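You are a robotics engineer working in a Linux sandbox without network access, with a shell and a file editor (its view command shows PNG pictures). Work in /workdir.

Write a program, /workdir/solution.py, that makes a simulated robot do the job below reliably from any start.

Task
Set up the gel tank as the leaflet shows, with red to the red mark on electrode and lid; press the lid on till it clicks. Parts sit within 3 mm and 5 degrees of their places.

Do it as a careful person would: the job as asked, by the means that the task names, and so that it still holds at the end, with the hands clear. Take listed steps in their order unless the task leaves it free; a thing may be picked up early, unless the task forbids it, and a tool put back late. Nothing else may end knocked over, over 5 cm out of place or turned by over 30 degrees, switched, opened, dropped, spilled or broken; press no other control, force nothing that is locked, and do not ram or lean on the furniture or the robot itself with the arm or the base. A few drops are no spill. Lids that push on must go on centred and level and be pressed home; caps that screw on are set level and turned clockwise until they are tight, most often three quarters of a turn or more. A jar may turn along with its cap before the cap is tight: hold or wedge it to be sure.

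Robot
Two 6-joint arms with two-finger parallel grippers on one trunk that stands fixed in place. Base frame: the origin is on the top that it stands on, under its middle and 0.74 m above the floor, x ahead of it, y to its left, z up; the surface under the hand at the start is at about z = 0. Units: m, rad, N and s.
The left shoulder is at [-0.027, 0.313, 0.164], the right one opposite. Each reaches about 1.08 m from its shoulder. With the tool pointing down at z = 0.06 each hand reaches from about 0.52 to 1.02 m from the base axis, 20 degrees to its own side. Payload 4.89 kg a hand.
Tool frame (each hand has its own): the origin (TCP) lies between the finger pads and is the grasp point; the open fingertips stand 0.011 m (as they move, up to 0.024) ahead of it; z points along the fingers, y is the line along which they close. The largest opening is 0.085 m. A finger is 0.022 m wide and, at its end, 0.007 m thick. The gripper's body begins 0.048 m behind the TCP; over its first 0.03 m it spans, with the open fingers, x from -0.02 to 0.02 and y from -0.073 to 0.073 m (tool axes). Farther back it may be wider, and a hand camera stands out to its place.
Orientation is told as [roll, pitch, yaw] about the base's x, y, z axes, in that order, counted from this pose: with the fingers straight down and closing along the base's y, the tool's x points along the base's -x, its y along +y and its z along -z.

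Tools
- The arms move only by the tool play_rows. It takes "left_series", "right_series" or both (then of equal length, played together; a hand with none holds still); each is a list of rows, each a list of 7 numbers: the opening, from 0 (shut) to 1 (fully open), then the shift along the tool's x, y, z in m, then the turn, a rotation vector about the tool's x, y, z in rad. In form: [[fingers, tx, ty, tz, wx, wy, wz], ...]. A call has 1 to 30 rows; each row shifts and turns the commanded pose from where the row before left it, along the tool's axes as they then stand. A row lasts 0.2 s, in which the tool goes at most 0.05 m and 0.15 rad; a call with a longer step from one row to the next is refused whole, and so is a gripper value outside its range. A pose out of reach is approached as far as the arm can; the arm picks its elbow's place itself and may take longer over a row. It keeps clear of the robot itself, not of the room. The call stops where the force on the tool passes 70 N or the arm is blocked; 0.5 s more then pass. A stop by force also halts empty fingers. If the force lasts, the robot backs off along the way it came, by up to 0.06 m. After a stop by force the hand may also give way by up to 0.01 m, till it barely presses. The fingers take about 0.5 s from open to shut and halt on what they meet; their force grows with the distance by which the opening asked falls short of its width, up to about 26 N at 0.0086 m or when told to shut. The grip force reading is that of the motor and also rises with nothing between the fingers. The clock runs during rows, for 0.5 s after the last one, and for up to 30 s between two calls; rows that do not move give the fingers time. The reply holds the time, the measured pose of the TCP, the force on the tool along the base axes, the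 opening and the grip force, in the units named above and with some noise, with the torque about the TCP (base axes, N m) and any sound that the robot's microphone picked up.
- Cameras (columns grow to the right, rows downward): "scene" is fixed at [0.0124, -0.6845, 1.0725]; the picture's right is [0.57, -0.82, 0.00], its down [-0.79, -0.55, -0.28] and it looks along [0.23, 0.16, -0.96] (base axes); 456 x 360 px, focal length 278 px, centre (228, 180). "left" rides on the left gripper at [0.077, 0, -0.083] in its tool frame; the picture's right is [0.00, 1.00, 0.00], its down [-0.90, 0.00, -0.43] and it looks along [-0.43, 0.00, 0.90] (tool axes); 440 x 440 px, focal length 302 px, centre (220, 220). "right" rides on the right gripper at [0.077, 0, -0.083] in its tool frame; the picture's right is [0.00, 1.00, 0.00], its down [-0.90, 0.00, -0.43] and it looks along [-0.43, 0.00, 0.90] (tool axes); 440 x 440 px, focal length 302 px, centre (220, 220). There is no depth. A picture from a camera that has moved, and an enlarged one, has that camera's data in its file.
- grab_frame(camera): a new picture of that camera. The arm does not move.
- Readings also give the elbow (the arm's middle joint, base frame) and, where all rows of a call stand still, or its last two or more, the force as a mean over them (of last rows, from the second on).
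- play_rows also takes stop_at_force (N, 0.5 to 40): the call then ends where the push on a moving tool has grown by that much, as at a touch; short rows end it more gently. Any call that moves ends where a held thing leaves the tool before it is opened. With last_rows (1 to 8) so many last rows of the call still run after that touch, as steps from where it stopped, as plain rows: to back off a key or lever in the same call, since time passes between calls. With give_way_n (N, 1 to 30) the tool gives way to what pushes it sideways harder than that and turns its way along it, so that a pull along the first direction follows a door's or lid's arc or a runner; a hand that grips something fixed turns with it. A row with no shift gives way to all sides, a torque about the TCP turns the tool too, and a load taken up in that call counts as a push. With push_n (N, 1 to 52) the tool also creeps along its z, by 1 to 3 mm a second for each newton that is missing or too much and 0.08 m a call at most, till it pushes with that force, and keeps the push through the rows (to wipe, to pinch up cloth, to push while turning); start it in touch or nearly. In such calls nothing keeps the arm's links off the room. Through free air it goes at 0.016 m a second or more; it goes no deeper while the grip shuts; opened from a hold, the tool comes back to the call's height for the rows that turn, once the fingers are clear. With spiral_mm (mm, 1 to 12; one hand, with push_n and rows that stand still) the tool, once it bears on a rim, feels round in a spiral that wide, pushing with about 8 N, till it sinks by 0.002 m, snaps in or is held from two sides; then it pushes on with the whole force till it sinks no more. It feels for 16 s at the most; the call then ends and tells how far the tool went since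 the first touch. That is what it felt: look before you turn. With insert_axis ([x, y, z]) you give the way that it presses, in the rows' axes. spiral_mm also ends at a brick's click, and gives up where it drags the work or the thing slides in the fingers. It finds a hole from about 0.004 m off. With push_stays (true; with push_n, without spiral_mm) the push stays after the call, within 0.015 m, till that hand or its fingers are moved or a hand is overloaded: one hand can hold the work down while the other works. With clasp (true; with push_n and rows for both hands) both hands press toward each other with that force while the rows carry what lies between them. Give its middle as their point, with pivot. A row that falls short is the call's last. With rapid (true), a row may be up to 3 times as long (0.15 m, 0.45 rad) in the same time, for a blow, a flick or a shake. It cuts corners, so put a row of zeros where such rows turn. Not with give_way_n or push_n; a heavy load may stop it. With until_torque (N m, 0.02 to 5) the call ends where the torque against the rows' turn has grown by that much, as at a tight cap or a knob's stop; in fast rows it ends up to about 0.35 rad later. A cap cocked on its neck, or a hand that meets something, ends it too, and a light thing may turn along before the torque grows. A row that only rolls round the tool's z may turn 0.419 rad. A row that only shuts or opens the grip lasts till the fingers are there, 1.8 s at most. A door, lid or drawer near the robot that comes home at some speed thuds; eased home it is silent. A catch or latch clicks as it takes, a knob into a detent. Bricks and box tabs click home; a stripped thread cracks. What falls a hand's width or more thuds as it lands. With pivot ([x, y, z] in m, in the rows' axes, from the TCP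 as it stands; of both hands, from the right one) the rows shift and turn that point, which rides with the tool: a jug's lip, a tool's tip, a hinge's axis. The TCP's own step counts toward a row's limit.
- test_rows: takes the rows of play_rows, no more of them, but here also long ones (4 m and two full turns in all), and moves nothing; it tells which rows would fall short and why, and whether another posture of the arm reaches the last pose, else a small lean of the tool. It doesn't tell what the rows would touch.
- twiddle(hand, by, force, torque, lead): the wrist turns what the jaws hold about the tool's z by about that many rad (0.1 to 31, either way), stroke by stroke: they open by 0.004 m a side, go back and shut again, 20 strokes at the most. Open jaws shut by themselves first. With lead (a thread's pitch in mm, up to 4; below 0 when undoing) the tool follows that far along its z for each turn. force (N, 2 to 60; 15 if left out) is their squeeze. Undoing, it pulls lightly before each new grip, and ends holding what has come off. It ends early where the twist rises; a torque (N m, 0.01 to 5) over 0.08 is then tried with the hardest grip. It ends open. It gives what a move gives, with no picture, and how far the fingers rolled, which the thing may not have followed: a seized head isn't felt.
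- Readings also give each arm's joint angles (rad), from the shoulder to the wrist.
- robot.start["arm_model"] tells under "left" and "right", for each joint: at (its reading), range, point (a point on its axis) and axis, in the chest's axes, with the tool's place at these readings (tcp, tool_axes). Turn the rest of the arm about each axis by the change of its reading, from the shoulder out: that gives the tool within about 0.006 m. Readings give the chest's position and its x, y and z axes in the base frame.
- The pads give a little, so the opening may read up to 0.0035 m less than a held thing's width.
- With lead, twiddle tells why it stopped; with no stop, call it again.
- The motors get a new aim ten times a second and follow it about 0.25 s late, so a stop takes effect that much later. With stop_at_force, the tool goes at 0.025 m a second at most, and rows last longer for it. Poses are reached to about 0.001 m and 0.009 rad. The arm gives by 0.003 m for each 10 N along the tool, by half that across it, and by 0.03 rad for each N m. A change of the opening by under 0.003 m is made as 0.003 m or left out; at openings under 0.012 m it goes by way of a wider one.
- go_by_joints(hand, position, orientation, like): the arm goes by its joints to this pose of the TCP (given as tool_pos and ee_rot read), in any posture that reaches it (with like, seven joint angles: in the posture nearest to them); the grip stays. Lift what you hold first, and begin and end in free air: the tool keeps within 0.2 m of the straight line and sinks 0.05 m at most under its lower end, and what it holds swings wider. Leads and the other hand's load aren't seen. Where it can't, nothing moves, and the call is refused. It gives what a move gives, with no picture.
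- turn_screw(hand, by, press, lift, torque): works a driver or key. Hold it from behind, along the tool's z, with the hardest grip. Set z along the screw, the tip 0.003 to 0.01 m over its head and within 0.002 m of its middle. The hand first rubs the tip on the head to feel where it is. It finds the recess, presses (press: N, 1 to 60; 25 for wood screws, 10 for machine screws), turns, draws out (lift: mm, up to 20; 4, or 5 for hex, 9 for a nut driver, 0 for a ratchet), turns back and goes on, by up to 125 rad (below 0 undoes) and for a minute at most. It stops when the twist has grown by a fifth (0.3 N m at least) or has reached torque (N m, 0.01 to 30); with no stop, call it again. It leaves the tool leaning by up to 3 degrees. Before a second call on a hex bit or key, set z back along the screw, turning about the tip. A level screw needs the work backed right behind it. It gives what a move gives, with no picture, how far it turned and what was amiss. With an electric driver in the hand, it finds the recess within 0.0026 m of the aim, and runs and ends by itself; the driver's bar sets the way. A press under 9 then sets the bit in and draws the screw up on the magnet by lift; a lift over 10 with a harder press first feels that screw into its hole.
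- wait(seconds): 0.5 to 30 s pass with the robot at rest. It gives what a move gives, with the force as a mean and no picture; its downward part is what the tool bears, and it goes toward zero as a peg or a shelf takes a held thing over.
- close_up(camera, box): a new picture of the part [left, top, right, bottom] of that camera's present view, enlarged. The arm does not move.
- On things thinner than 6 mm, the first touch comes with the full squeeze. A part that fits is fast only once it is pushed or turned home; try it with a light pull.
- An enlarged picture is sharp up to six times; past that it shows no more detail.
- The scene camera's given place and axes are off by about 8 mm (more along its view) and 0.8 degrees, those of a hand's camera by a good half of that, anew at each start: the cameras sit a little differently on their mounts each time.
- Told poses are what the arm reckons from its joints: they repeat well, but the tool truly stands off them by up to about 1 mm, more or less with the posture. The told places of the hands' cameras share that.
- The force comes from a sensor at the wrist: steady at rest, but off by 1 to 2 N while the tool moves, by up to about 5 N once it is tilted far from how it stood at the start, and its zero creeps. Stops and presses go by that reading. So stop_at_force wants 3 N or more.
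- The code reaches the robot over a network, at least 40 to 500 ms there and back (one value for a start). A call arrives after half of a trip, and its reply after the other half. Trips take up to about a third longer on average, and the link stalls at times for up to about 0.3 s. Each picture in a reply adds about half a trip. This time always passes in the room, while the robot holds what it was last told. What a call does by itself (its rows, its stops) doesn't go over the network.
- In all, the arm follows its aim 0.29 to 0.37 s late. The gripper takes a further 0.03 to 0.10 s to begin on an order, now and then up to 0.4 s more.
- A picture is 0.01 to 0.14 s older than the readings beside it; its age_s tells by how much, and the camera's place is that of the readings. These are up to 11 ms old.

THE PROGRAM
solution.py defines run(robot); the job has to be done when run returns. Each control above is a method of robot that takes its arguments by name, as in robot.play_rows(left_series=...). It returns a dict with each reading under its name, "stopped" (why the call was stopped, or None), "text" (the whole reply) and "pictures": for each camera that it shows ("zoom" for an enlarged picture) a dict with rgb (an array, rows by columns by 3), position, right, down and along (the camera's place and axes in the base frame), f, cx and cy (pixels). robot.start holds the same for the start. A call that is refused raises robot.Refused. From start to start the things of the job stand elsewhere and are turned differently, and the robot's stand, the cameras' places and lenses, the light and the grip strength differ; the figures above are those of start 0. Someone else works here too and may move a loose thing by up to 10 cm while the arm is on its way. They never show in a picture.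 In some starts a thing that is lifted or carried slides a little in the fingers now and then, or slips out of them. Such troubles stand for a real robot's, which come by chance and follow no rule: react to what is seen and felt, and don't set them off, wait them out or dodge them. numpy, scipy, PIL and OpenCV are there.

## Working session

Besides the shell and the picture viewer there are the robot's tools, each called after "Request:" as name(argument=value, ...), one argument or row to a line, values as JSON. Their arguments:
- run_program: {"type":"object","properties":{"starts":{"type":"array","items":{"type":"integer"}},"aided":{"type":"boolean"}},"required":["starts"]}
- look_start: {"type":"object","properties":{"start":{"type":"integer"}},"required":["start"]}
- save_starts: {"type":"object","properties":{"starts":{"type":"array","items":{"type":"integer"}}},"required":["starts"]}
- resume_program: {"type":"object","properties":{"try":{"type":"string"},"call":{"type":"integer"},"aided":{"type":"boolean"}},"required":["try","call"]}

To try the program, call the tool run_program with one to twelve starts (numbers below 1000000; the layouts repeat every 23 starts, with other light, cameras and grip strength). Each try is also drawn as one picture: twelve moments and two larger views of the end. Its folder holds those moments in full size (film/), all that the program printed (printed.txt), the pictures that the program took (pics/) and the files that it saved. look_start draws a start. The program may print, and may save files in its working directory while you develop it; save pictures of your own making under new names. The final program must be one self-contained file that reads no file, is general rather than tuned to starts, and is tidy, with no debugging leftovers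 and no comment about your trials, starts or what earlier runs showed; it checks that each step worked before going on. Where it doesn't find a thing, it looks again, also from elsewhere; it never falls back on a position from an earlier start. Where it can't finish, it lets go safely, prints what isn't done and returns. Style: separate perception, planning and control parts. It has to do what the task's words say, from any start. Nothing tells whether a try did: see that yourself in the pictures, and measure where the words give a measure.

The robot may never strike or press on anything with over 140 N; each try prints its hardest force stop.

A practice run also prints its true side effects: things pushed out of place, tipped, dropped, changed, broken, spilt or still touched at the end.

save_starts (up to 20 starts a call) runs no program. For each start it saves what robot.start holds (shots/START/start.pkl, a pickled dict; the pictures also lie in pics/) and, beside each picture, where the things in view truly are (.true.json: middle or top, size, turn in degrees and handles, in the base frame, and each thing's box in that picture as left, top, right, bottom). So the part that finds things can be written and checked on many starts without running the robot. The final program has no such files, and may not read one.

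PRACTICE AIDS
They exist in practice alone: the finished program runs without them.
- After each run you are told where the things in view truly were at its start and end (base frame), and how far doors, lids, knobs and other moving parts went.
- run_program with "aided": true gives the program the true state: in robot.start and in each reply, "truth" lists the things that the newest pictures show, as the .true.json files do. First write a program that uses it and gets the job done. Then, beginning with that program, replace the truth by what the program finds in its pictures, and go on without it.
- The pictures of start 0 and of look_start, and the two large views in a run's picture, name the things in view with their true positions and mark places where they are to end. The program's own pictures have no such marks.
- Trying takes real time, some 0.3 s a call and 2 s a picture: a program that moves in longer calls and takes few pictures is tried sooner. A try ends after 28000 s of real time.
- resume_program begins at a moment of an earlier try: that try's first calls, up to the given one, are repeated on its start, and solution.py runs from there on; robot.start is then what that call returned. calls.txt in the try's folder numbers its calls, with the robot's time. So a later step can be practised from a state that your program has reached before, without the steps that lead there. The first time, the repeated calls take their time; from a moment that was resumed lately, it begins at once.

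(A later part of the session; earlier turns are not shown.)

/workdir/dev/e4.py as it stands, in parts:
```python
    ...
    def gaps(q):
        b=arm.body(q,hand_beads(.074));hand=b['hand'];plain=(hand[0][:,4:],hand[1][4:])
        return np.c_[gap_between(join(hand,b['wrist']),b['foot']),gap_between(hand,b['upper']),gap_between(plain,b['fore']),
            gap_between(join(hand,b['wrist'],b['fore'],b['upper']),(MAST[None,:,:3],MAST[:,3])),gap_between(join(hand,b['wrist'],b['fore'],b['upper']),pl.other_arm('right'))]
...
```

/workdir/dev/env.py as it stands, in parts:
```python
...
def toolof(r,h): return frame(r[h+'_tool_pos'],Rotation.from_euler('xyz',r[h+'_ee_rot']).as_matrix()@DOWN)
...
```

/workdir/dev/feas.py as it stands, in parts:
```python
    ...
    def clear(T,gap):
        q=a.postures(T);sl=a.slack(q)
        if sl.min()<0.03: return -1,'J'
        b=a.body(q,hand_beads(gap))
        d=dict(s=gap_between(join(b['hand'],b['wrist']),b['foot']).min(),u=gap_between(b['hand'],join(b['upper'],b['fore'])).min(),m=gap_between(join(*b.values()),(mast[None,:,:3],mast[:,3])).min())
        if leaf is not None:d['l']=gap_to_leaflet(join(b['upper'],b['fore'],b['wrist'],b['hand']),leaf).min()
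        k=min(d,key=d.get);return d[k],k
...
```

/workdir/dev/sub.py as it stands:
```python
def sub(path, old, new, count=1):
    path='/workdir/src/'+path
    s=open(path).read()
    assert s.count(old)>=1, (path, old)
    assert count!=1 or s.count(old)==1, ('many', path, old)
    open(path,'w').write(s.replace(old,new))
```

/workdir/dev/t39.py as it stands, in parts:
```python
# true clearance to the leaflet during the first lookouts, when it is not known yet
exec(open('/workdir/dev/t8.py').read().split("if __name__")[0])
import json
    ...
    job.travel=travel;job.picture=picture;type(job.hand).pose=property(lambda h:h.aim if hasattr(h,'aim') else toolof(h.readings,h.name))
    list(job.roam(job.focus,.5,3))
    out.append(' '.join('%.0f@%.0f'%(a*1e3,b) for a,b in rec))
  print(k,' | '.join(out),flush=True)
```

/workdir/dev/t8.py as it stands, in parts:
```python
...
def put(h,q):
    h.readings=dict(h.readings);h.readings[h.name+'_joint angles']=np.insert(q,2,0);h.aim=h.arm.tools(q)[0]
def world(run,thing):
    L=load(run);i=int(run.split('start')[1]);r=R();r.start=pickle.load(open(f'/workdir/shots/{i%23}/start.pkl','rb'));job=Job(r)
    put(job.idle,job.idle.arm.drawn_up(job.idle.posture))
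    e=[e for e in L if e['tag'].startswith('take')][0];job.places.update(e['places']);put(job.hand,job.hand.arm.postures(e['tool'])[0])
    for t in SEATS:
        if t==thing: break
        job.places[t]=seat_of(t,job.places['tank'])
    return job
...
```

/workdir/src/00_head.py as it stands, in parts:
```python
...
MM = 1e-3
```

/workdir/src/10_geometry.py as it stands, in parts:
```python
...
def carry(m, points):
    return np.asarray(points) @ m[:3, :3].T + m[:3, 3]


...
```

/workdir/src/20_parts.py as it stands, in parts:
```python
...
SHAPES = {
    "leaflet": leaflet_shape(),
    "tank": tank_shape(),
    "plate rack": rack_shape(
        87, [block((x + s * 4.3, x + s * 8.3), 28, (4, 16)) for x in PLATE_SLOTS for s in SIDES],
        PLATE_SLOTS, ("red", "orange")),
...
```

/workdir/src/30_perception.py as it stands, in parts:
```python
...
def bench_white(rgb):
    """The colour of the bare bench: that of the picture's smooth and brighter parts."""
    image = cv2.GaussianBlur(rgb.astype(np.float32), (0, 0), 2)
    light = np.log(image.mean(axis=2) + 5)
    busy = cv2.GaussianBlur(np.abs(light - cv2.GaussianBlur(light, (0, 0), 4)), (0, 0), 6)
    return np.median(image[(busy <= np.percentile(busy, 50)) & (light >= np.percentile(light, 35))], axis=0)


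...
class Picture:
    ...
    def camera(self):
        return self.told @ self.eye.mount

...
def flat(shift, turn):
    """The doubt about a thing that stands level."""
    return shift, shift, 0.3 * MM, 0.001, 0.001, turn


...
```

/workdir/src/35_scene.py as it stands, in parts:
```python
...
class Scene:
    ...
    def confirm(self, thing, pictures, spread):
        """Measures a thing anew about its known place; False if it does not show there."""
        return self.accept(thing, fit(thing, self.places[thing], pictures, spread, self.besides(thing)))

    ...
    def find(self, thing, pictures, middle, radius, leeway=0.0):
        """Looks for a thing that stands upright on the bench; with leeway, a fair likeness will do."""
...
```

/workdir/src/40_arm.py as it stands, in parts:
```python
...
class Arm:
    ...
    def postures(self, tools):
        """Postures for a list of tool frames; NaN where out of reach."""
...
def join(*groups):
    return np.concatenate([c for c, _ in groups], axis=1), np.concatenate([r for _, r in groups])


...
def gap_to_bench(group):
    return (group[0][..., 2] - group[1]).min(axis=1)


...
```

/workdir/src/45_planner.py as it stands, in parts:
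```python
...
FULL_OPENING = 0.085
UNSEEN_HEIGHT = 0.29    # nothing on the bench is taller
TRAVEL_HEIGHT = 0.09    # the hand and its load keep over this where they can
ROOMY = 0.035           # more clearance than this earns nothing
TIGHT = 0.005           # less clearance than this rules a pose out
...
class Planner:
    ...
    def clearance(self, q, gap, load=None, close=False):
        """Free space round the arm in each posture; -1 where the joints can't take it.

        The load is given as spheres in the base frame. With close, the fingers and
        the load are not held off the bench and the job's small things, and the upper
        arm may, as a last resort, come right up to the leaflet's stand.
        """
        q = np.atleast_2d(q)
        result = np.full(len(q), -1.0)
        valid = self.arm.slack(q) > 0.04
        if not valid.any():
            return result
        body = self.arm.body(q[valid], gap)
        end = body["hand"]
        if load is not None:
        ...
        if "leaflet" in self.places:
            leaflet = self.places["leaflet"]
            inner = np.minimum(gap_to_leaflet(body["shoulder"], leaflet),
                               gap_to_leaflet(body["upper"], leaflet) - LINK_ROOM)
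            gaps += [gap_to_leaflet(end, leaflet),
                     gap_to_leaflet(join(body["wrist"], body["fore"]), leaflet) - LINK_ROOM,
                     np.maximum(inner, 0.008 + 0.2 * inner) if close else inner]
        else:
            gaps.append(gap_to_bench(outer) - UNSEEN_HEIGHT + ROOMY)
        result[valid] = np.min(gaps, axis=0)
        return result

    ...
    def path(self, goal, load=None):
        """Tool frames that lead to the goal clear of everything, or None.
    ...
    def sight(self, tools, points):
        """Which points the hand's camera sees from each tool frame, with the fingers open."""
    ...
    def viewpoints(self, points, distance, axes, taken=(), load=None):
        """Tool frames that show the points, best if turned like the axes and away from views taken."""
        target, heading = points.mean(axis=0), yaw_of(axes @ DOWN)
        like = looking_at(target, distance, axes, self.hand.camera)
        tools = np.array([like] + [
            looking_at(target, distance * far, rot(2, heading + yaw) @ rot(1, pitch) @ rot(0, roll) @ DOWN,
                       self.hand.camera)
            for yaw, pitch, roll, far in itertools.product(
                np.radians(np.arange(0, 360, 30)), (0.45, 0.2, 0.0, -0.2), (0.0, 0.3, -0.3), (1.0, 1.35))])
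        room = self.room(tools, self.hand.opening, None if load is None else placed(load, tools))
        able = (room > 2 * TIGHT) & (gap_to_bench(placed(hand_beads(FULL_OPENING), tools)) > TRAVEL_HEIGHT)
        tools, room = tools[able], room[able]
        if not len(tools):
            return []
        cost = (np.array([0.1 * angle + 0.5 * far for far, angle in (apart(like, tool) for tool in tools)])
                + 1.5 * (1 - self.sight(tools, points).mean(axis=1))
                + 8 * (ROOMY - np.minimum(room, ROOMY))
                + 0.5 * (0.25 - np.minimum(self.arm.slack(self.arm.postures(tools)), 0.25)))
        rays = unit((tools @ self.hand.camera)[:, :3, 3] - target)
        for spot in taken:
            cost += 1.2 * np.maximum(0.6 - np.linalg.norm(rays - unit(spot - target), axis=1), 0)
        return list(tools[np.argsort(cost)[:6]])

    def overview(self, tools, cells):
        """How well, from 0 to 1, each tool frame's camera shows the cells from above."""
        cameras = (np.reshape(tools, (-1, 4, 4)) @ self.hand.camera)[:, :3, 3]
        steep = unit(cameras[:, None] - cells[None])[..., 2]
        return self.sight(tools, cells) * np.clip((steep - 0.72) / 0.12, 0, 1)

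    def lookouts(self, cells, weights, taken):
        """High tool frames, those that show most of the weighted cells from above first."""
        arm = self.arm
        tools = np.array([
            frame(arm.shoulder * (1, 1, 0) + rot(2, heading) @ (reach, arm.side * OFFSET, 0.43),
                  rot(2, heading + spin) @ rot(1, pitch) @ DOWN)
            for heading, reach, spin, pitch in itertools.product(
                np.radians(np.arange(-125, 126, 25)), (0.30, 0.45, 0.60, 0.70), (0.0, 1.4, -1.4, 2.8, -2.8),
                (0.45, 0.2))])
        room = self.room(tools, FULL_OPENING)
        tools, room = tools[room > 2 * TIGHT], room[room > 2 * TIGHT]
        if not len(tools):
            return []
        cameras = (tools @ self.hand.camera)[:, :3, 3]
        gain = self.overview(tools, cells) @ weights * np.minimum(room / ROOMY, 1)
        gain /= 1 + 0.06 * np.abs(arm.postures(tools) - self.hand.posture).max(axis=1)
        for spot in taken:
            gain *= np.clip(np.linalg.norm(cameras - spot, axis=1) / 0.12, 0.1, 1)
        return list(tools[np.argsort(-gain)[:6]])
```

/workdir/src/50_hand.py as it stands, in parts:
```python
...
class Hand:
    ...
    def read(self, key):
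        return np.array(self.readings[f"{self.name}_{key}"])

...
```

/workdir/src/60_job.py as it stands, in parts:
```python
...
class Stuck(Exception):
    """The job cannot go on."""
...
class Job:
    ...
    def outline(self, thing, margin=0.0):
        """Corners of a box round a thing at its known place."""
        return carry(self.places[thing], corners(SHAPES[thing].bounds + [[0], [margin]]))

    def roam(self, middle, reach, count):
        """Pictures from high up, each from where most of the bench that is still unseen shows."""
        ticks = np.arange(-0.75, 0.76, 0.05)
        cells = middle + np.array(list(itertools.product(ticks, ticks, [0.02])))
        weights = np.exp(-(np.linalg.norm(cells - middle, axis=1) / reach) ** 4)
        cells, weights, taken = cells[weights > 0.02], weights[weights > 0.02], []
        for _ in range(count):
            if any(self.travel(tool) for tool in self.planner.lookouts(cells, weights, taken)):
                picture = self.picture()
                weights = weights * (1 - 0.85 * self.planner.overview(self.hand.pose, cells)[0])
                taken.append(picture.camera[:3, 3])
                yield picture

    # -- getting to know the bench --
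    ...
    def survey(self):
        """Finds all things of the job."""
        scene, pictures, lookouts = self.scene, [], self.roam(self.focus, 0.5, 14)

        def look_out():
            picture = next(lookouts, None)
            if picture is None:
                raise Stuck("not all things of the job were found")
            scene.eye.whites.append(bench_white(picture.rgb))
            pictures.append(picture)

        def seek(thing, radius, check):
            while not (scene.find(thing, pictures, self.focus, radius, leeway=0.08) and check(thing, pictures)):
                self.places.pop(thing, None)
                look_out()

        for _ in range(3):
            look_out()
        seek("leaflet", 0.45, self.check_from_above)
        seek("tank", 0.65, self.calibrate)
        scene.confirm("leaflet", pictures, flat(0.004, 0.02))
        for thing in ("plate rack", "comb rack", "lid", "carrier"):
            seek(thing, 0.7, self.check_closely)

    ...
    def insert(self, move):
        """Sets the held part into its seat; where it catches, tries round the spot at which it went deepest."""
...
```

```bash
cd /workdir && export OMP_NUM_THREADS=1 OPENBLAS_NUM_THREADS=1 && cat > dev/e.py <<'E'
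import sys;sys.path.insert(0,'/workdir/dev')
from sub import sub
sub('45_planner.py','''UNSEEN_HEIGHT = 0.29    # nothing on the bench is taller
''','''UNSEEN_HEIGHT = 0.29    # nothing on the bench is taller
UNSEEN_SWING = 0.42     # rad; swung farther out, the low end of the upper arm comes over the bench
''')
sub('45_planner.py','''            gaps.append(gap_to_bench(outer) - UNSEEN_HEIGHT + ROOMY)
''','''            gaps += [gap_to_bench(outer) - UNSEEN_HEIGHT + ROOMY, q[valid, 0] + UNSEEN_SWING]
''')
sub('45_planner.py','''        arm may, as a last resort, come right up to the leaflet's stand.
''','''        arm may, as a last resort, come right up to the leaflet's stand. Till that
        stand has been found, the arm keeps out of all the space that it might take up.
''')
sub('60_job.py','self.roam(self.focus, 0.5, 14)','self.roam(self.focus, 0.5, 22)')
E
python3 dev/e.py; python3 - <<'E'
s=open('/workdir/dev/t39.py').read()
s=s.replace("""    list(job.roam(job.focus,.5,3))
    out.append(' '.join('%.0f@%.0f'%(a*1e3,b) for a,b in rec))""","""    spots=carry(P['leaflet'],np.array([p[1] for p in SHAPES['leaflet'].probes])*MM);cov=np.zeros(len(spots));c=[]
    for p in job.roam(job.focus,.5,6):
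        job.places['leaflet']=P['leaflet'];cov=np.maximum(cov,pl.sight(job.hand.aim,spots+(0,0,.01))[0]);job.places.clear();c.append(int(cov.sum()))
    list(job.roam(P['leaflet'][:3,3],.22,2))
    out.append('%.0f %s'%(1e3*min(a for a,b in rec),c[2:]))""")
open('/workdir/dev/t39.py','w').write(s)
E
(python3 dev/t39.py 0 > /tmp/a0 & python3 dev/t39.py 1 > /tmp/a1; wait; cat /tmp/a0 /tmp/a1 | sort -n)
```

```text
0 115 [21, 21, 22, 22] | 112 [22, 22, 22, 22] | 115 [20, 22, 22, 22] | 119 [19, 19, 21, 22]
1 29 [19, 22, 22, 22] | 58 [17, 22, 22, 22] | 29 [19, 22, 22, 22] | 28 [19, 19, 22, 22]
2 148 [22, 22, 22, 22] | 151 [20, 20, 22, 22] | 152 [18, 20, 20, 20] | 148 [22, 22, 22, 22] | 151 [21, 21, 21, 21] | 152 [18, 20, 22, 22]
3 59 [18, 18, 19, 19] | 70 [19, 19, 19, 19] | 59 [18, 18, 18, 19] | 32 [21, 21, 21, 21]
4 157 [19, 19, 20, 20] | 137 [19, 19, 19, 19] | 106 [19, 19, 20, 20] | 106 [19, 19, 19, 20]
5 130 [10, 19, 19, 20] | 143 [17, 20, 20, 20] | 130 [10, 19, 19, 20] | 127 [21, 21, 21, 21]
6 152 [20, 20, 20, 20] | 147 [20, 20, 20, 20] | 152 [20, 22, 22, 22] | 159 [20, 20, 20, 20] | 152 [22, 22, 22, 22] | 152 [22, 22, 22, 22]
7 154 [20, 20, 22, 22] | 162 [22, 22, 22, 22] | 152 [20, 21, 21, 21] | 162 [22, 22, 22, 22] | 152 [20, 20, 20, 20] | 152 [21, 21, 21, 22]
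8 134 [11, 19, 19, 19] | 156 [19, 19, 19, 19] | 134 [18, 18, 18, 20] | 134 [18, 18, 18, 20]
9 84 [18, 18, 18, 21] | 84 [18, 20, 20, 21] | 84 [18, 20, 20, 21] | 84 [18, 20, 20, 20]
10 154 [21, 21, 21, 21] | 153 [20, 20, 20, 21] | 154 [21, 21, 21, 21] | 153 [19, 19, 19, 22]
11 128 [21, 21, 22, 22] | 128 [20, 22, 22, 22] | 128 [21, 21, 21, 21] | 128 [20, 22, 22, 22]
12 98 [14, 20, 20, 20] | 100 [16, 16, 16, 19] | 98 [14, 20, 20, 20] | 100 [16, 16, 16, 19]
13 153 [20, 21, 21, 21] | 153 [20, 21, 21, 21] | 153 [20, 21, 21, 21] | 153 [20, 21, 21, 21]
14 102 [13, 20, 20, 20] | 115 [13, 13, 20, 20] | 105 [13, 20, 20, 20] | 114 [18, 18, 21, 21]
15 136 [22, 22, 22, 22] | 155 [21, 21, 21, 21] | 126 [22, 22, 22, 22] | 136 [22, 22, 22, 22] | 144 [21, 21, 21, 21] | 138 [22, 22, 22, 22]
16 102 [17, 17, 17, 21] | 90 [16, 16, 16, 16] | 89 [6, 16, 16, 16] | 90 [16, 16, 16, 16]
17 107 [19, 19, 19, 20] | 71 [19, 20, 20, 20] | 71 [19, 19, 19, 20] | 71 [19, 20, 20, 20]
18 187 [18, 18, 18, 18] | 140 [15, 19, 19, 19] | 187 [18, 18, 18, 18] | 140 [17, 17, 19, 19]
19 117 [19, 19, 19, 20] | 103 [10, 18, 18, 18] | 91 [19, 19, 19, 20] | 103 [10, 18, 18, 18]
20 122 [15, 17, 17, 17] | 127 [16, 16, 19, 19] | 132 [17, 17, 18, 18] | 156 [16, 16, 19, 19]
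21 83 [19, 19, 19, 19] | 90 [19, 20, 20, 20] | 77 [19, 19, 19, 19] | 77 [19, 21, 21, 21]
22 91 [15, 20, 20, 22] | 32 [19, 19, 21, 21] | 71 [12, 20, 20, 20] | 59 [20, 22, 22, 22]
```

```bash
cd /workdir && export OMP_NUM_THREADS=1 OPENBLAS_NUM_THREADS=1 && (python3 dev/t37.py 0 > /tmp/a0 & python3 dev/t37.py 1 > /tmp/a1; wait; cat /tmp/a0 /tmp/a1 | sort -n); cat dev/build.sh; dev/build.sh dev; cat dev/brief.sh
```

```text
0 tank [3, 3, 3] | plate [1, 2, 1] | comb  [3, 3, 3] | lid [4, 3, 3] | carri [0, 0, 0]
1 tank [1, 0, 1] | plate [3, 3, 3] | comb  [0, 1, 0] | lid [2, 1, 2] | carri [0, 0, 0]
2 tank [3, 0, 3] | plate [2, 3, 4] | comb  [3, 4, 3] | lid [3, 4, 3] | carri [0, 1, 0]
3 tank [0, 0, 0] | plate [4, 4, 3] | comb  [0, 0, 0] | lid [0, 0, 0] | carri [3, 4, 3]
4 tank [2, 2, 0] | plate [4, 5, 2] | comb  [1, 0, 0] | lid [1, 0, 0] | carri [4, 5, 2]
5 tank [0, 0, 1] | plate [0, 0, 0] | comb  [5, 5, 4] | lid [9, 8, 99] | carri [3, 1, 2]
6 tank [0, 0, 0] | plate [5, 5, 5] | comb  [3, 3, 3] | lid [3, 3, 3] | carri [5, 5, 1]
7 tank [0, 1, 1] | plate [1, 1, 1] | comb  [3, 3, 3] | lid [6, 4, 5] | carri [1, 1, 1]
8 tank [0, 0, 0] | plate [1, 0, 1] | comb  [3, 1, 0] | lid [2, 3, 2] | carri [0, 2, 0]
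9 tank [0, 0, 0] | plate [0, 2, 4] | comb  [4, 1, 0] | lid [4, 1, 2] | carri [3, 2, 4]
10 tank [3, 4, 4] | plate [2, 0, 1] | comb  [3, 4, 4] | lid [3, 4, 4] | carri [5, 0, 3]
11 tank [3, 3, 3] | plate [1, 0, 1] | comb  [4, 7, 6] | lid [4, 8, 6] | carri [0, 0, 0]
12 tank [0, 0, 0] | plate [1, 0, 0] | comb  [2, 3, 3] | lid [6, 5, 3] | carri [0, 0, 0]
13 tank [0, 1, 0] | plate [1, 0, 1] | comb  [5, 3, 3] | lid [5, 7, 6] | carri [1, 2, 1]
14 tank [0, 0, 0] | plate [2, 3, 0] | comb  [1, 1, 1] | lid [1, 1, 4] | carri [0, 0, 0]
15 tank [4, 1, 2] | plate [1, 0, 0] | comb  [4, 5, 4] | lid [7, 10, 8] | carri [3, 4, 2]
16 tank [0, 0, 0] | plate [3, 1, 2] | comb  [0, 2, 1] | lid [0, 2, 1] | carri [0, 0, 0]
17 tank [2, 0, 1] | plate [5, 2, 3] | comb  [0, 0, 0] | lid [1, 1, 1] | carri [2, 2, 3]
18 tank [1, 0, 2] | plate [0, 1, 0] | comb  [4, 4, 4] | lid [2, 2, 4] | carri [0, 1, 0]
19 tank [0, 0, 0] | plate [2, 0, 0] | comb  [1, 2, 5] | lid [4, 4, 5] | carri [0, 1, 1]
20 tank [0, 0, 0] | plate [1, 0, 2] | comb  [2, 4, 4] | lid [2, 2, 0] | carri [1, 0, 0]
21 tank [0, 0, 0] | plate [2, 1, 3] | comb  [0, 0, 0] | lid [0, 0, 0] | carri [2, 1, 3]
22 tank [0, 0, 0] | plate [2, 1, 2] | comb  [1, 2, 0] | lid [3, 6, 5] | carri [0, 0, 1]
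#!/bin/bash
# usage: build.sh            -> final program
#        build.sh dev [expr] -> with logging wrapper; expr(r) gives the parts to drop on purpose
cd /workdir; cat src/*.py > solution.py
if [ "$1" = dev ]; then cat dev/wrap.py >> solution.py; echo "CHOOSE = lambda r: ${2:-[]}" >> solution.py; fi
python3 -c "exec(open('solution.py').read())" && wc -l solution.py
2336 solution.py
#!/bin/bash
# usage: brief.sh RUNPREFIX   short view of the traces
for d in /workdir/runs/$1_start*; do echo "=== $(basename $d)"; grep -E "!!|FORCED|BLOCKER|direct False|pinch [1-9]|drop 0.0[0-9]|thud|END|cpu|REJECT|NO TRAVEL|Traceback|Error|NOT SEATED|force on the tool passed|blocked|out of reach|= False" $d/trace.txt | cut -c1-${2:-150} | sed 's/ play_rows STOP stopped//'; done
```

```bash
cd /workdir && export OMP_NUM_THREADS=1 OPENBLAS_NUM_THREADS=1 && cat > dev/t40.py <<'E'
exec(open('/workdir/dev/t8.py').read().split("if __name__")[0])
runs={}
for d in sorted(glob.glob('/workdir/runs/01[3-8]_start*/log.pkl')):
    n=d.split('/')[-2];runs[int(n.split('start')[1])%23]=n
for k in sorted(runs):
    job=world(runs[k],'red electrode');P=job.places
    print(k,'focus',job.focus[:2],'tank',P['tank'][:2,3],' | '.join('%s %.2f/%.2f'%(t[:5],np.linalg.norm(P[t][:2,3]-P['tank'][:2,3]),np.linalg.norm(P[t][:2,3]-job.focus[:2])) for t in ('plate rack','comb rack','lid','carrier','leaflet')))
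E
python3 dev/t40.py
```

```text
0 focus [ 0.27 -0.51] tank [ 0.15 -0.64] plate 0.42/0.27 | comb  0.16/0.31 | lid 0.33/0.37 | carri 0.27/0.14 | leafl 0.32/0.17
1 focus [0.5  0.36] tank [0.63 0.28] plate 0.36/0.27 | comb  0.27/0.30 | lid 0.42/0.38 | carri 0.15/0.16 | leafl 0.26/0.12
2 focus [ 0.54 -0.5 ] tank [ 0.24 -0.57] plate 0.35/0.32 | comb  0.23/0.43 | lid 0.27/0.33 | carri 0.23/0.18 | leafl 0.27/0.08
3 focus [0.61 0.38] tank [0.61 0.26] plate 0.34/0.38 | comb  0.29/0.20 | lid 0.28/0.15 | carri 0.37/0.45 | leafl 0.29/0.20
4 focus [0.54 0.41] tank [0.62 0.27] plate 0.34/0.33 | comb  0.28/0.24 | lid 0.29/0.17 | carri 0.52/0.49 | leafl 0.34/0.19
5 focus [0.61 0.31] tank [0.8  0.37] plate 0.37/0.19 | comb  0.31/0.45 | lid 0.46/0.59 | carri 0.50/0.34 | leafl 0.33/0.31
6 focus [ 0.37 -0.65] tank [ 0.28 -0.5 ] plate 0.27/0.42 | comb  0.30/0.20 | lid 0.38/0.21 | carri 0.23/0.40 | leafl 0.20/0.23
7 focus [ 0.4  -0.51] tank [ 0.28 -0.58] plate 0.35/0.28 | comb  0.23/0.33 | lid 0.35/0.40 | carri 0.45/0.42 | leafl 0.23/0.09
8 focus [0.52 0.33] tank [0.61 0.32] plate 0.35/0.27 | comb  0.25/0.31 | lid 0.30/0.33 | carri 0.25/0.20 | leafl 0.30/0.25
9 focus [0.55 0.38] tank [0.49 0.31] plate 0.23/0.32 | comb  0.34/0.25 | lid 0.45/0.36 | carri 0.41/0.49 | leafl 0.23/0.20
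10 focus [ 0.49 -0.38] tank [ 0.3  -0.61] plate 0.37/0.20 | comb  0.21/0.49 | lid 0.32/0.49 | carri 0.40/0.35 | leafl 0.23/0.11
11 focus [ 0.28 -0.47] tank [ 0.11 -0.66] plate 0.41/0.18 | comb  0.20/0.39 | lid 0.27/0.37 | carri 0.25/0.13 | leafl 0.31/0.14
12 focus [0.45 0.25] tank [0.45 0.2 ] plate 0.25/0.27 | comb  0.34/0.30 | lid 0.48/0.45 | carri 0.19/0.23 | leafl 0.28/0.23
13 focus [ 0.34 -0.39] tank [ 0.25 -0.55] plate 0.32/0.15 | comb  0.25/0.43 | lid 0.27/0.41 | carri 0.33/0.26 | leafl 0.24/0.25
14 focus [0.46 0.28] tank [0.5  0.29] plate 0.33/0.29 | comb  0.25/0.28 | lid 0.32/0.35 | carri 0.29/0.28 | leafl 0.24/0.24
15 focus [ 0.53 -0.32] tank [ 0.3  -0.54] plate 0.30/0.21 | comb  0.27/0.57 | lid 0.38/0.55 | carri 0.30/0.36 | leafl 0.15/0.21
16 focus [0.54 0.31] tank [0.52 0.19] plate 0.24/0.28 | comb  0.40/0.30 | lid 0.36/0.24 | carri 0.18/0.14 | leafl 0.35/0.26
17 focus [0.53 0.41] tank [0.61 0.33] plate 0.36/0.33 | comb  0.23/0.24 | lid 0.29/0.24 | carri 0.28/0.32 | leafl 0.27/0.15
18 focus [0.64 0.34] tank [0.82 0.38] plate 0.40/0.22 | comb  0.30/0.41 | lid 0.37/0.43 | carri 0.39/0.22 | leafl 0.39/0.31
19 focus [0.4 0.3] tank [0.59 0.22] plate 0.31/0.16 | comb  0.34/0.42 | lid 0.39/0.39 | carri 0.19/0.19 | leafl 0.34/0.23
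20 focus [0.74 0.27] tank [0.7  0.26] plate 0.29/0.32 | comb  0.44/0.42 | lid 0.27/0.25 | carri 0.21/0.24 | leafl 0.42/0.42
21 focus [0.47 0.42] tank [0.51 0.26] plate 0.24/0.29 | comb  0.35/0.30 | lid 0.29/0.17 | carri 0.20/0.32 | leafl 0.27/0.11
22 focus [0.52 0.24] tank [0.55 0.33] plate 0.30/0.24 | comb  0.28/0.37 | lid 0.39/0.49 | carri 0.25/0.15 | leafl 0.17/0.24
```

```bash
cd /workdir && export OMP_NUM_THREADS=1 OPENBLAS_NUM_THREADS=1 && cat > dev/e.py <<'E'
import sys;sys.path.insert(0,'/workdir/dev')
from sub import sub
sub('45_planner.py','''    def lookouts(self, cells, weights, taken):
        """High tool frames, those that show most of the weighted cells from above first."""
        arm = self.arm
''','''    def lookouts(self, cells, weights, taken):
        """High tool frames, first those that show most of the weighted cells that were not seen from those taken."""
        arm = self.arm
        for tool in taken:
            weights = weights * (1 - 0.85 * self.overview(tool, cells)[0])
''')
sub('45_planner.py','''        for spot in taken:
            gain *= np.clip(np.linalg.norm(cameras - spot, axis=1) / 0.12, 0.1, 1)
''','''        for tool in taken:
            gain *= np.clip(np.linalg.norm(cameras - (tool @ self.hand.camera)[:3, 3], axis=1) / 0.12, 0.1, 1)
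''')
sub('60_job.py','''    def roam(self, middle, reach, count):''','''    def roam(self, middle, reach, count, seen=()):''')
sub('60_job.py','''        cells, weights, taken = cells[weights > 0.02], weights[weights > 0.02], []
        for _ in range(count):
            if any(self.travel(tool) for tool in self.planner.lookouts(cells, weights, taken)):
                picture = self.picture()
                weights = weights * (1 - 0.85 * self.planner.overview(self.hand.pose, cells)[0])
                taken.append(picture.camera[:3, 3])
                yield picture
''','''        cells, weights, taken = cells[weights > 0.02], weights[weights > 0.02], [picture.tool for picture in seen]
        for _ in range(count):
            if any(self.travel(tool) for tool in self.planner.lookouts(cells, weights, taken)):
                taken.append(self.hand.pose)
                yield self.picture()
''')
sub('60_job.py','''        scene, pictures, lookouts = self.scene, [], self.roam(self.focus, 0.5, 22)

        def look_out():
            picture = next(lookouts, None)
            if picture is None:
                raise Stuck("not all things of the job were found")
            scene.eye.whites.append(bench_white(picture.rgb))
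            pictures.append(picture)

        def seek(thing, radius, check):
            while not (scene.find(thing, pictures, self.focus, radius, leeway=0.08) and check(thing, pictures)):
                self.places.pop(thing, None)
                look_out()

        for _ in range(3):
            look_out()
        seek("leaflet", 0.45, self.check_from_above)
        seek("tank", 0.65, self.calibrate)
        scene.confirm("leaflet", pictures, flat(0.004, 0.02))
        for thing in ("plate rack", "comb rack", "lid", "carrier"):
            seek(thing, 0.7, self.check_closely)
''','''        scene, pictures = self.scene, []

        def look_out(middle, count):
            for picture in self.roam(middle, 0.5, count, pictures):
                scene.eye.whites.append(bench_white(picture.rgb))
                pictures.append(picture)

        def seek(thing, middle, radius, check):
            for _ in range(14):
                if scene.find(thing, pictures, middle, radius, leeway=0.08) and check(thing, pictures):
                    return
                self.places.pop(thing, None)
                look_out(middle, 1)
            raise Stuck(f"the {thing} was not found")

        look_out(self.focus, 3)
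        seek("leaflet", self.focus, 0.5, self.check_from_above)
        seek("tank", self.focus, 0.65, self.calibrate)
        scene.confirm("leaflet", pictures, flat(0.004, 0.02))
        for thing in ("plate rack", "comb rack", "lid", "carrier"):
            seek(thing, self.places["tank"][:3, 3] * (1, 1, 0), 0.7, self.check_closely)
''')
E
python3 dev/e.py; cat > dev/t37.py <<'E'
# survey lookouts per layout: after how many each thing has been shown from above
exec(open('/workdir/dev/t8.py').read().split("if __name__")[0])
runs={}
for d in sorted(glob.glob('/workdir/runs/01[3-8]_start*/log.pkl')):
    n=d.split('/')[-2];runs[int(n.split('start')[1])%23]=n
rs=np.random.default_rng(1)
class Pic: pass
for k in sorted(runs)[int(sys.argv[1])::2]:
  job=world(runs[k],'red electrode');pl=job.planner;P=dict(job.places);arm=pl.arm
  type(job.hand).pose=property(lambda h:h.aim if hasattr(h,'aim') else toolof(h.readings,h.name))
  def travel(goal): put(job.hand,arm.postures(goal)[0]);return True
  def picture():
      p=Pic();p.tool=job.hand.aim;return p
  job.travel=travel;job.picture=picture
  things=('tank','plate rack','comb rack','lid','carrier');pts={t:job.outline(t) for t in things};res={t:[] for t in things}
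  for rep in range(3):
    middle=job.focus+np.r_[rs.normal(0,.04,2),0];pics=[]
    cov={t:np.zeros(8) for t in pts};first={t:99 for t in pts}
    for n in range(20):
        job.places.clear()
        if n>=5: job.places['leaflet']=P['leaflet']
        if n in (3,4): pics+=job.roam(P['leaflet'][:3,3],.22,1,pics[3:])
        else: pics+=job.roam(middle if n<3 or first['tank']==99 else P['tank'][:3,3],.5,1,pics)
        job.places['leaflet']=P['leaflet']
        for t in pts:
            cov[t]=np.maximum(cov[t],pl.overview(pics[-1].tool,pts[t])[0])
            if (cov[t]>.3).sum()>=7: first[t]=min(first[t],n)
        if max(first.values())<99: break
    for t in pts: res[t].append(first[t])
  print(k,' | '.join('%s %s'%(t[:5],res[t]) for t in pts),flush=True)
E
(python3 dev/t37.py 0 > /tmp/a0 & python3 dev/t37.py 1 > /tmp/a1; wait; cat /tmp/a0 /tmp/a1 | sort -n); dev/build.sh dev
```

```text
0 tank [5, 5, 5] | plate [1, 2, 1] | comb  [5, 5, 5] | lid [6, 5, 5] | carri [0, 0, 0]
1 tank [1, 1, 0] | plate [4, 3, 2] | comb  [0, 0, 0] | lid [2, 5, 7] | carri [0, 0, 0]
2 tank [5, 0, 5] | plate [2, 8, 2] | comb  [5, 5, 5] | lid [5, 7, 5] | carri [0, 1, 0]
3 tank [0, 0, 0] | plate [5, 5, 5] | comb  [0, 0, 1] | lid [0, 0, 1] | carri [5, 5, 5]
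4 tank [2, 0, 1] | plate [6, 2, 2] | comb  [1, 4, 0] | lid [1, 1, 0] | carri [11, 2, 2]
5 tank [0, 0, 0] | plate [0, 0, 0] | comb  [4, 4, 5] | lid [8, 9, 10] | carri [7, 1, 1]
6 tank [0, 0, 0] | plate [6, 6, 6] | comb  [7, 7, 5] | lid [7, 7, 7] | carri [3, 3, 1]
7 tank [0, 0, 5] | plate [1, 1, 2] | comb  [5, 5, 5] | lid [7, 7, 7] | carri [1, 8, 2]
8 tank [0, 0, 1] | plate [1, 0, 7] | comb  [5, 1, 0] | lid [2, 3, 2] | carri [0, 2, 1]
9 tank [0, 0, 0] | plate [0, 2, 2] | comb  [6, 0, 0] | lid [4, 1, 1] | carri [7, 7, 7]
10 tank [3, 4, 4] | plate [2, 0, 1] | comb  [5, 5, 5] | lid [5, 5, 5] | carri [7, 0, 7]
11 tank [5, 5, 5] | plate [1, 0, 1] | comb  [5, 5, 5] | lid [5, 6, 6] | carri [0, 0, 0]
12 tank [0, 0, 0] | plate [1, 2, 0] | comb  [2, 4, 1] | lid [8, 6, 6] | carri [0, 1, 0]
13 tank [0, 1, 0] | plate [1, 0, 1] | comb  [5, 5, 5] | lid [5, 5, 5] | carri [1, 2, 1]
14 tank [0, 0, 0] | plate [2, 5, 2] | comb  [1, 1, 1] | lid [1, 1, 1] | carri [0, 0, 0]
15 tank [3, 2, 2] | plate [1, 1, 1] | comb  [5, 5, 5] | lid [7, 7, 7] | carri [4, 1, 1]
16 tank [0, 0, 0] | plate [5, 4, 3] | comb  [0, 1, 0] | lid [0, 1, 0] | carri [0, 0, 0]
17 tank [2, 1, 1] | plate [4, 4, 5] | comb  [0, 0, 0] | lid [1, 2, 1] | carri [2, 1, 5]
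18 tank [1, 0, 2] | plate [0, 1, 0] | comb  [5, 2, 4] | lid [2, 2, 4] | carri [0, 0, 0]
19 tank [0, 1, 0] | plate [2, 1, 2] | comb  [1, 0, 6] | lid [4, 2, 4] | carri [0, 1, 0]
20 tank [0, 0, 0] | plate [1, 0, 2] | comb  [2, 4, 9] | lid [2, 2, 2] | carri [1, 0, 0]
21 tank [0, 0, 0] | plate [2, 1, 4] | comb  [0, 0, 0] | lid [0, 0, 0] | carri [2, 1, 5]
22 tank [0, 0, 0] | plate [2, 0, 2] | comb  [1, 2, 0] | lid [5, 5, 5] | carri [0, 1, 1]
2336 solution.py
```

```bash
cd /workdir && awk 'length>120{print FILENAME": "FNR}' src/*.py; grep -n "def roam" -A14 src/60_job.py; grep -n "def survey" -A28 src/60_job.py; tail -2 solution.py
```

```text
108:    def roam(self, middle, reach, count, seen=()):
109-        """Pictures from high up, each from where most of the bench that is still unseen shows."""
110-        ticks = np.arange(-0.75, 0.76, 0.05)
111-        cells = middle + np.array(list(itertools.product(ticks, ticks, [0.02])))
112-        weights = np.exp(-(np.linalg.norm(cells - middle, axis=1) / reach) ** 4)
113-        cells, weights, taken = cells[weights > 0.02], weights[weights > 0.02], [picture.tool for picture in seen]
114-        for _ in range(count):
115-            if any(self.travel(tool) for tool in self.planner.lookouts(cells, weights, taken)):
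116-                taken.append(self.hand.pose)
117-                yield self.picture()
118-
119-    # -- getting to know the bench --
120-
121-    def get_ready(self):
122-        """Lifts both hands over all that stands on the bench, and draws the idle arm in."""
129:    def survey(self):
130-        """Finds all things of the job."""
131-        scene, pictures = self.scene, []
132-
133-        def look_out(middle, count):
134-            for picture in self.roam(middle, 0.5, count, pictures):
135-                scene.eye.whites.append(bench_white(picture.rgb))
136-                pictures.append(picture)
137-
138-        def seek(thing, middle, radius, check):
139-            for _ in range(14):
140-                if scene.find(thing, pictures, middle, radius, leeway=0.08) and check(thing, pictures):
141-                    return
142-                self.places.pop(thing, None)
143-                look_out(middle, 1)
144-            raise Stuck(f"the {thing} was not found")
145-
146-        look_out(self.focus, 3)
147-        seek("leaflet", self.focus, 0.5, self.check_from_above)
148-        seek("tank", self.focus, 0.65, self.calibrate)
149-        scene.confirm("leaflet", pictures, flat(0.004, 0.02))
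150-        for thing in ("plate rack", "comb rack", "lid", "carrier"):
151-            seek(thing, self.places["tank"][:3, 3] * (1, 1, 0), 0.7, self.check_closely)
152-
153-    def check_from_above(self, thing, pictures):
154-        """Makes sure of a large thing with more pictures from high up."""
155-        middle = self.places.pop(thing)[:3, 3]
156-        pictures.extend(self.roam(middle, 0.22, 2))
157-        return self.scene.find(thing, pictures, middle, 0.35)
FORCED = []
CHOOSE = lambda r: []
```

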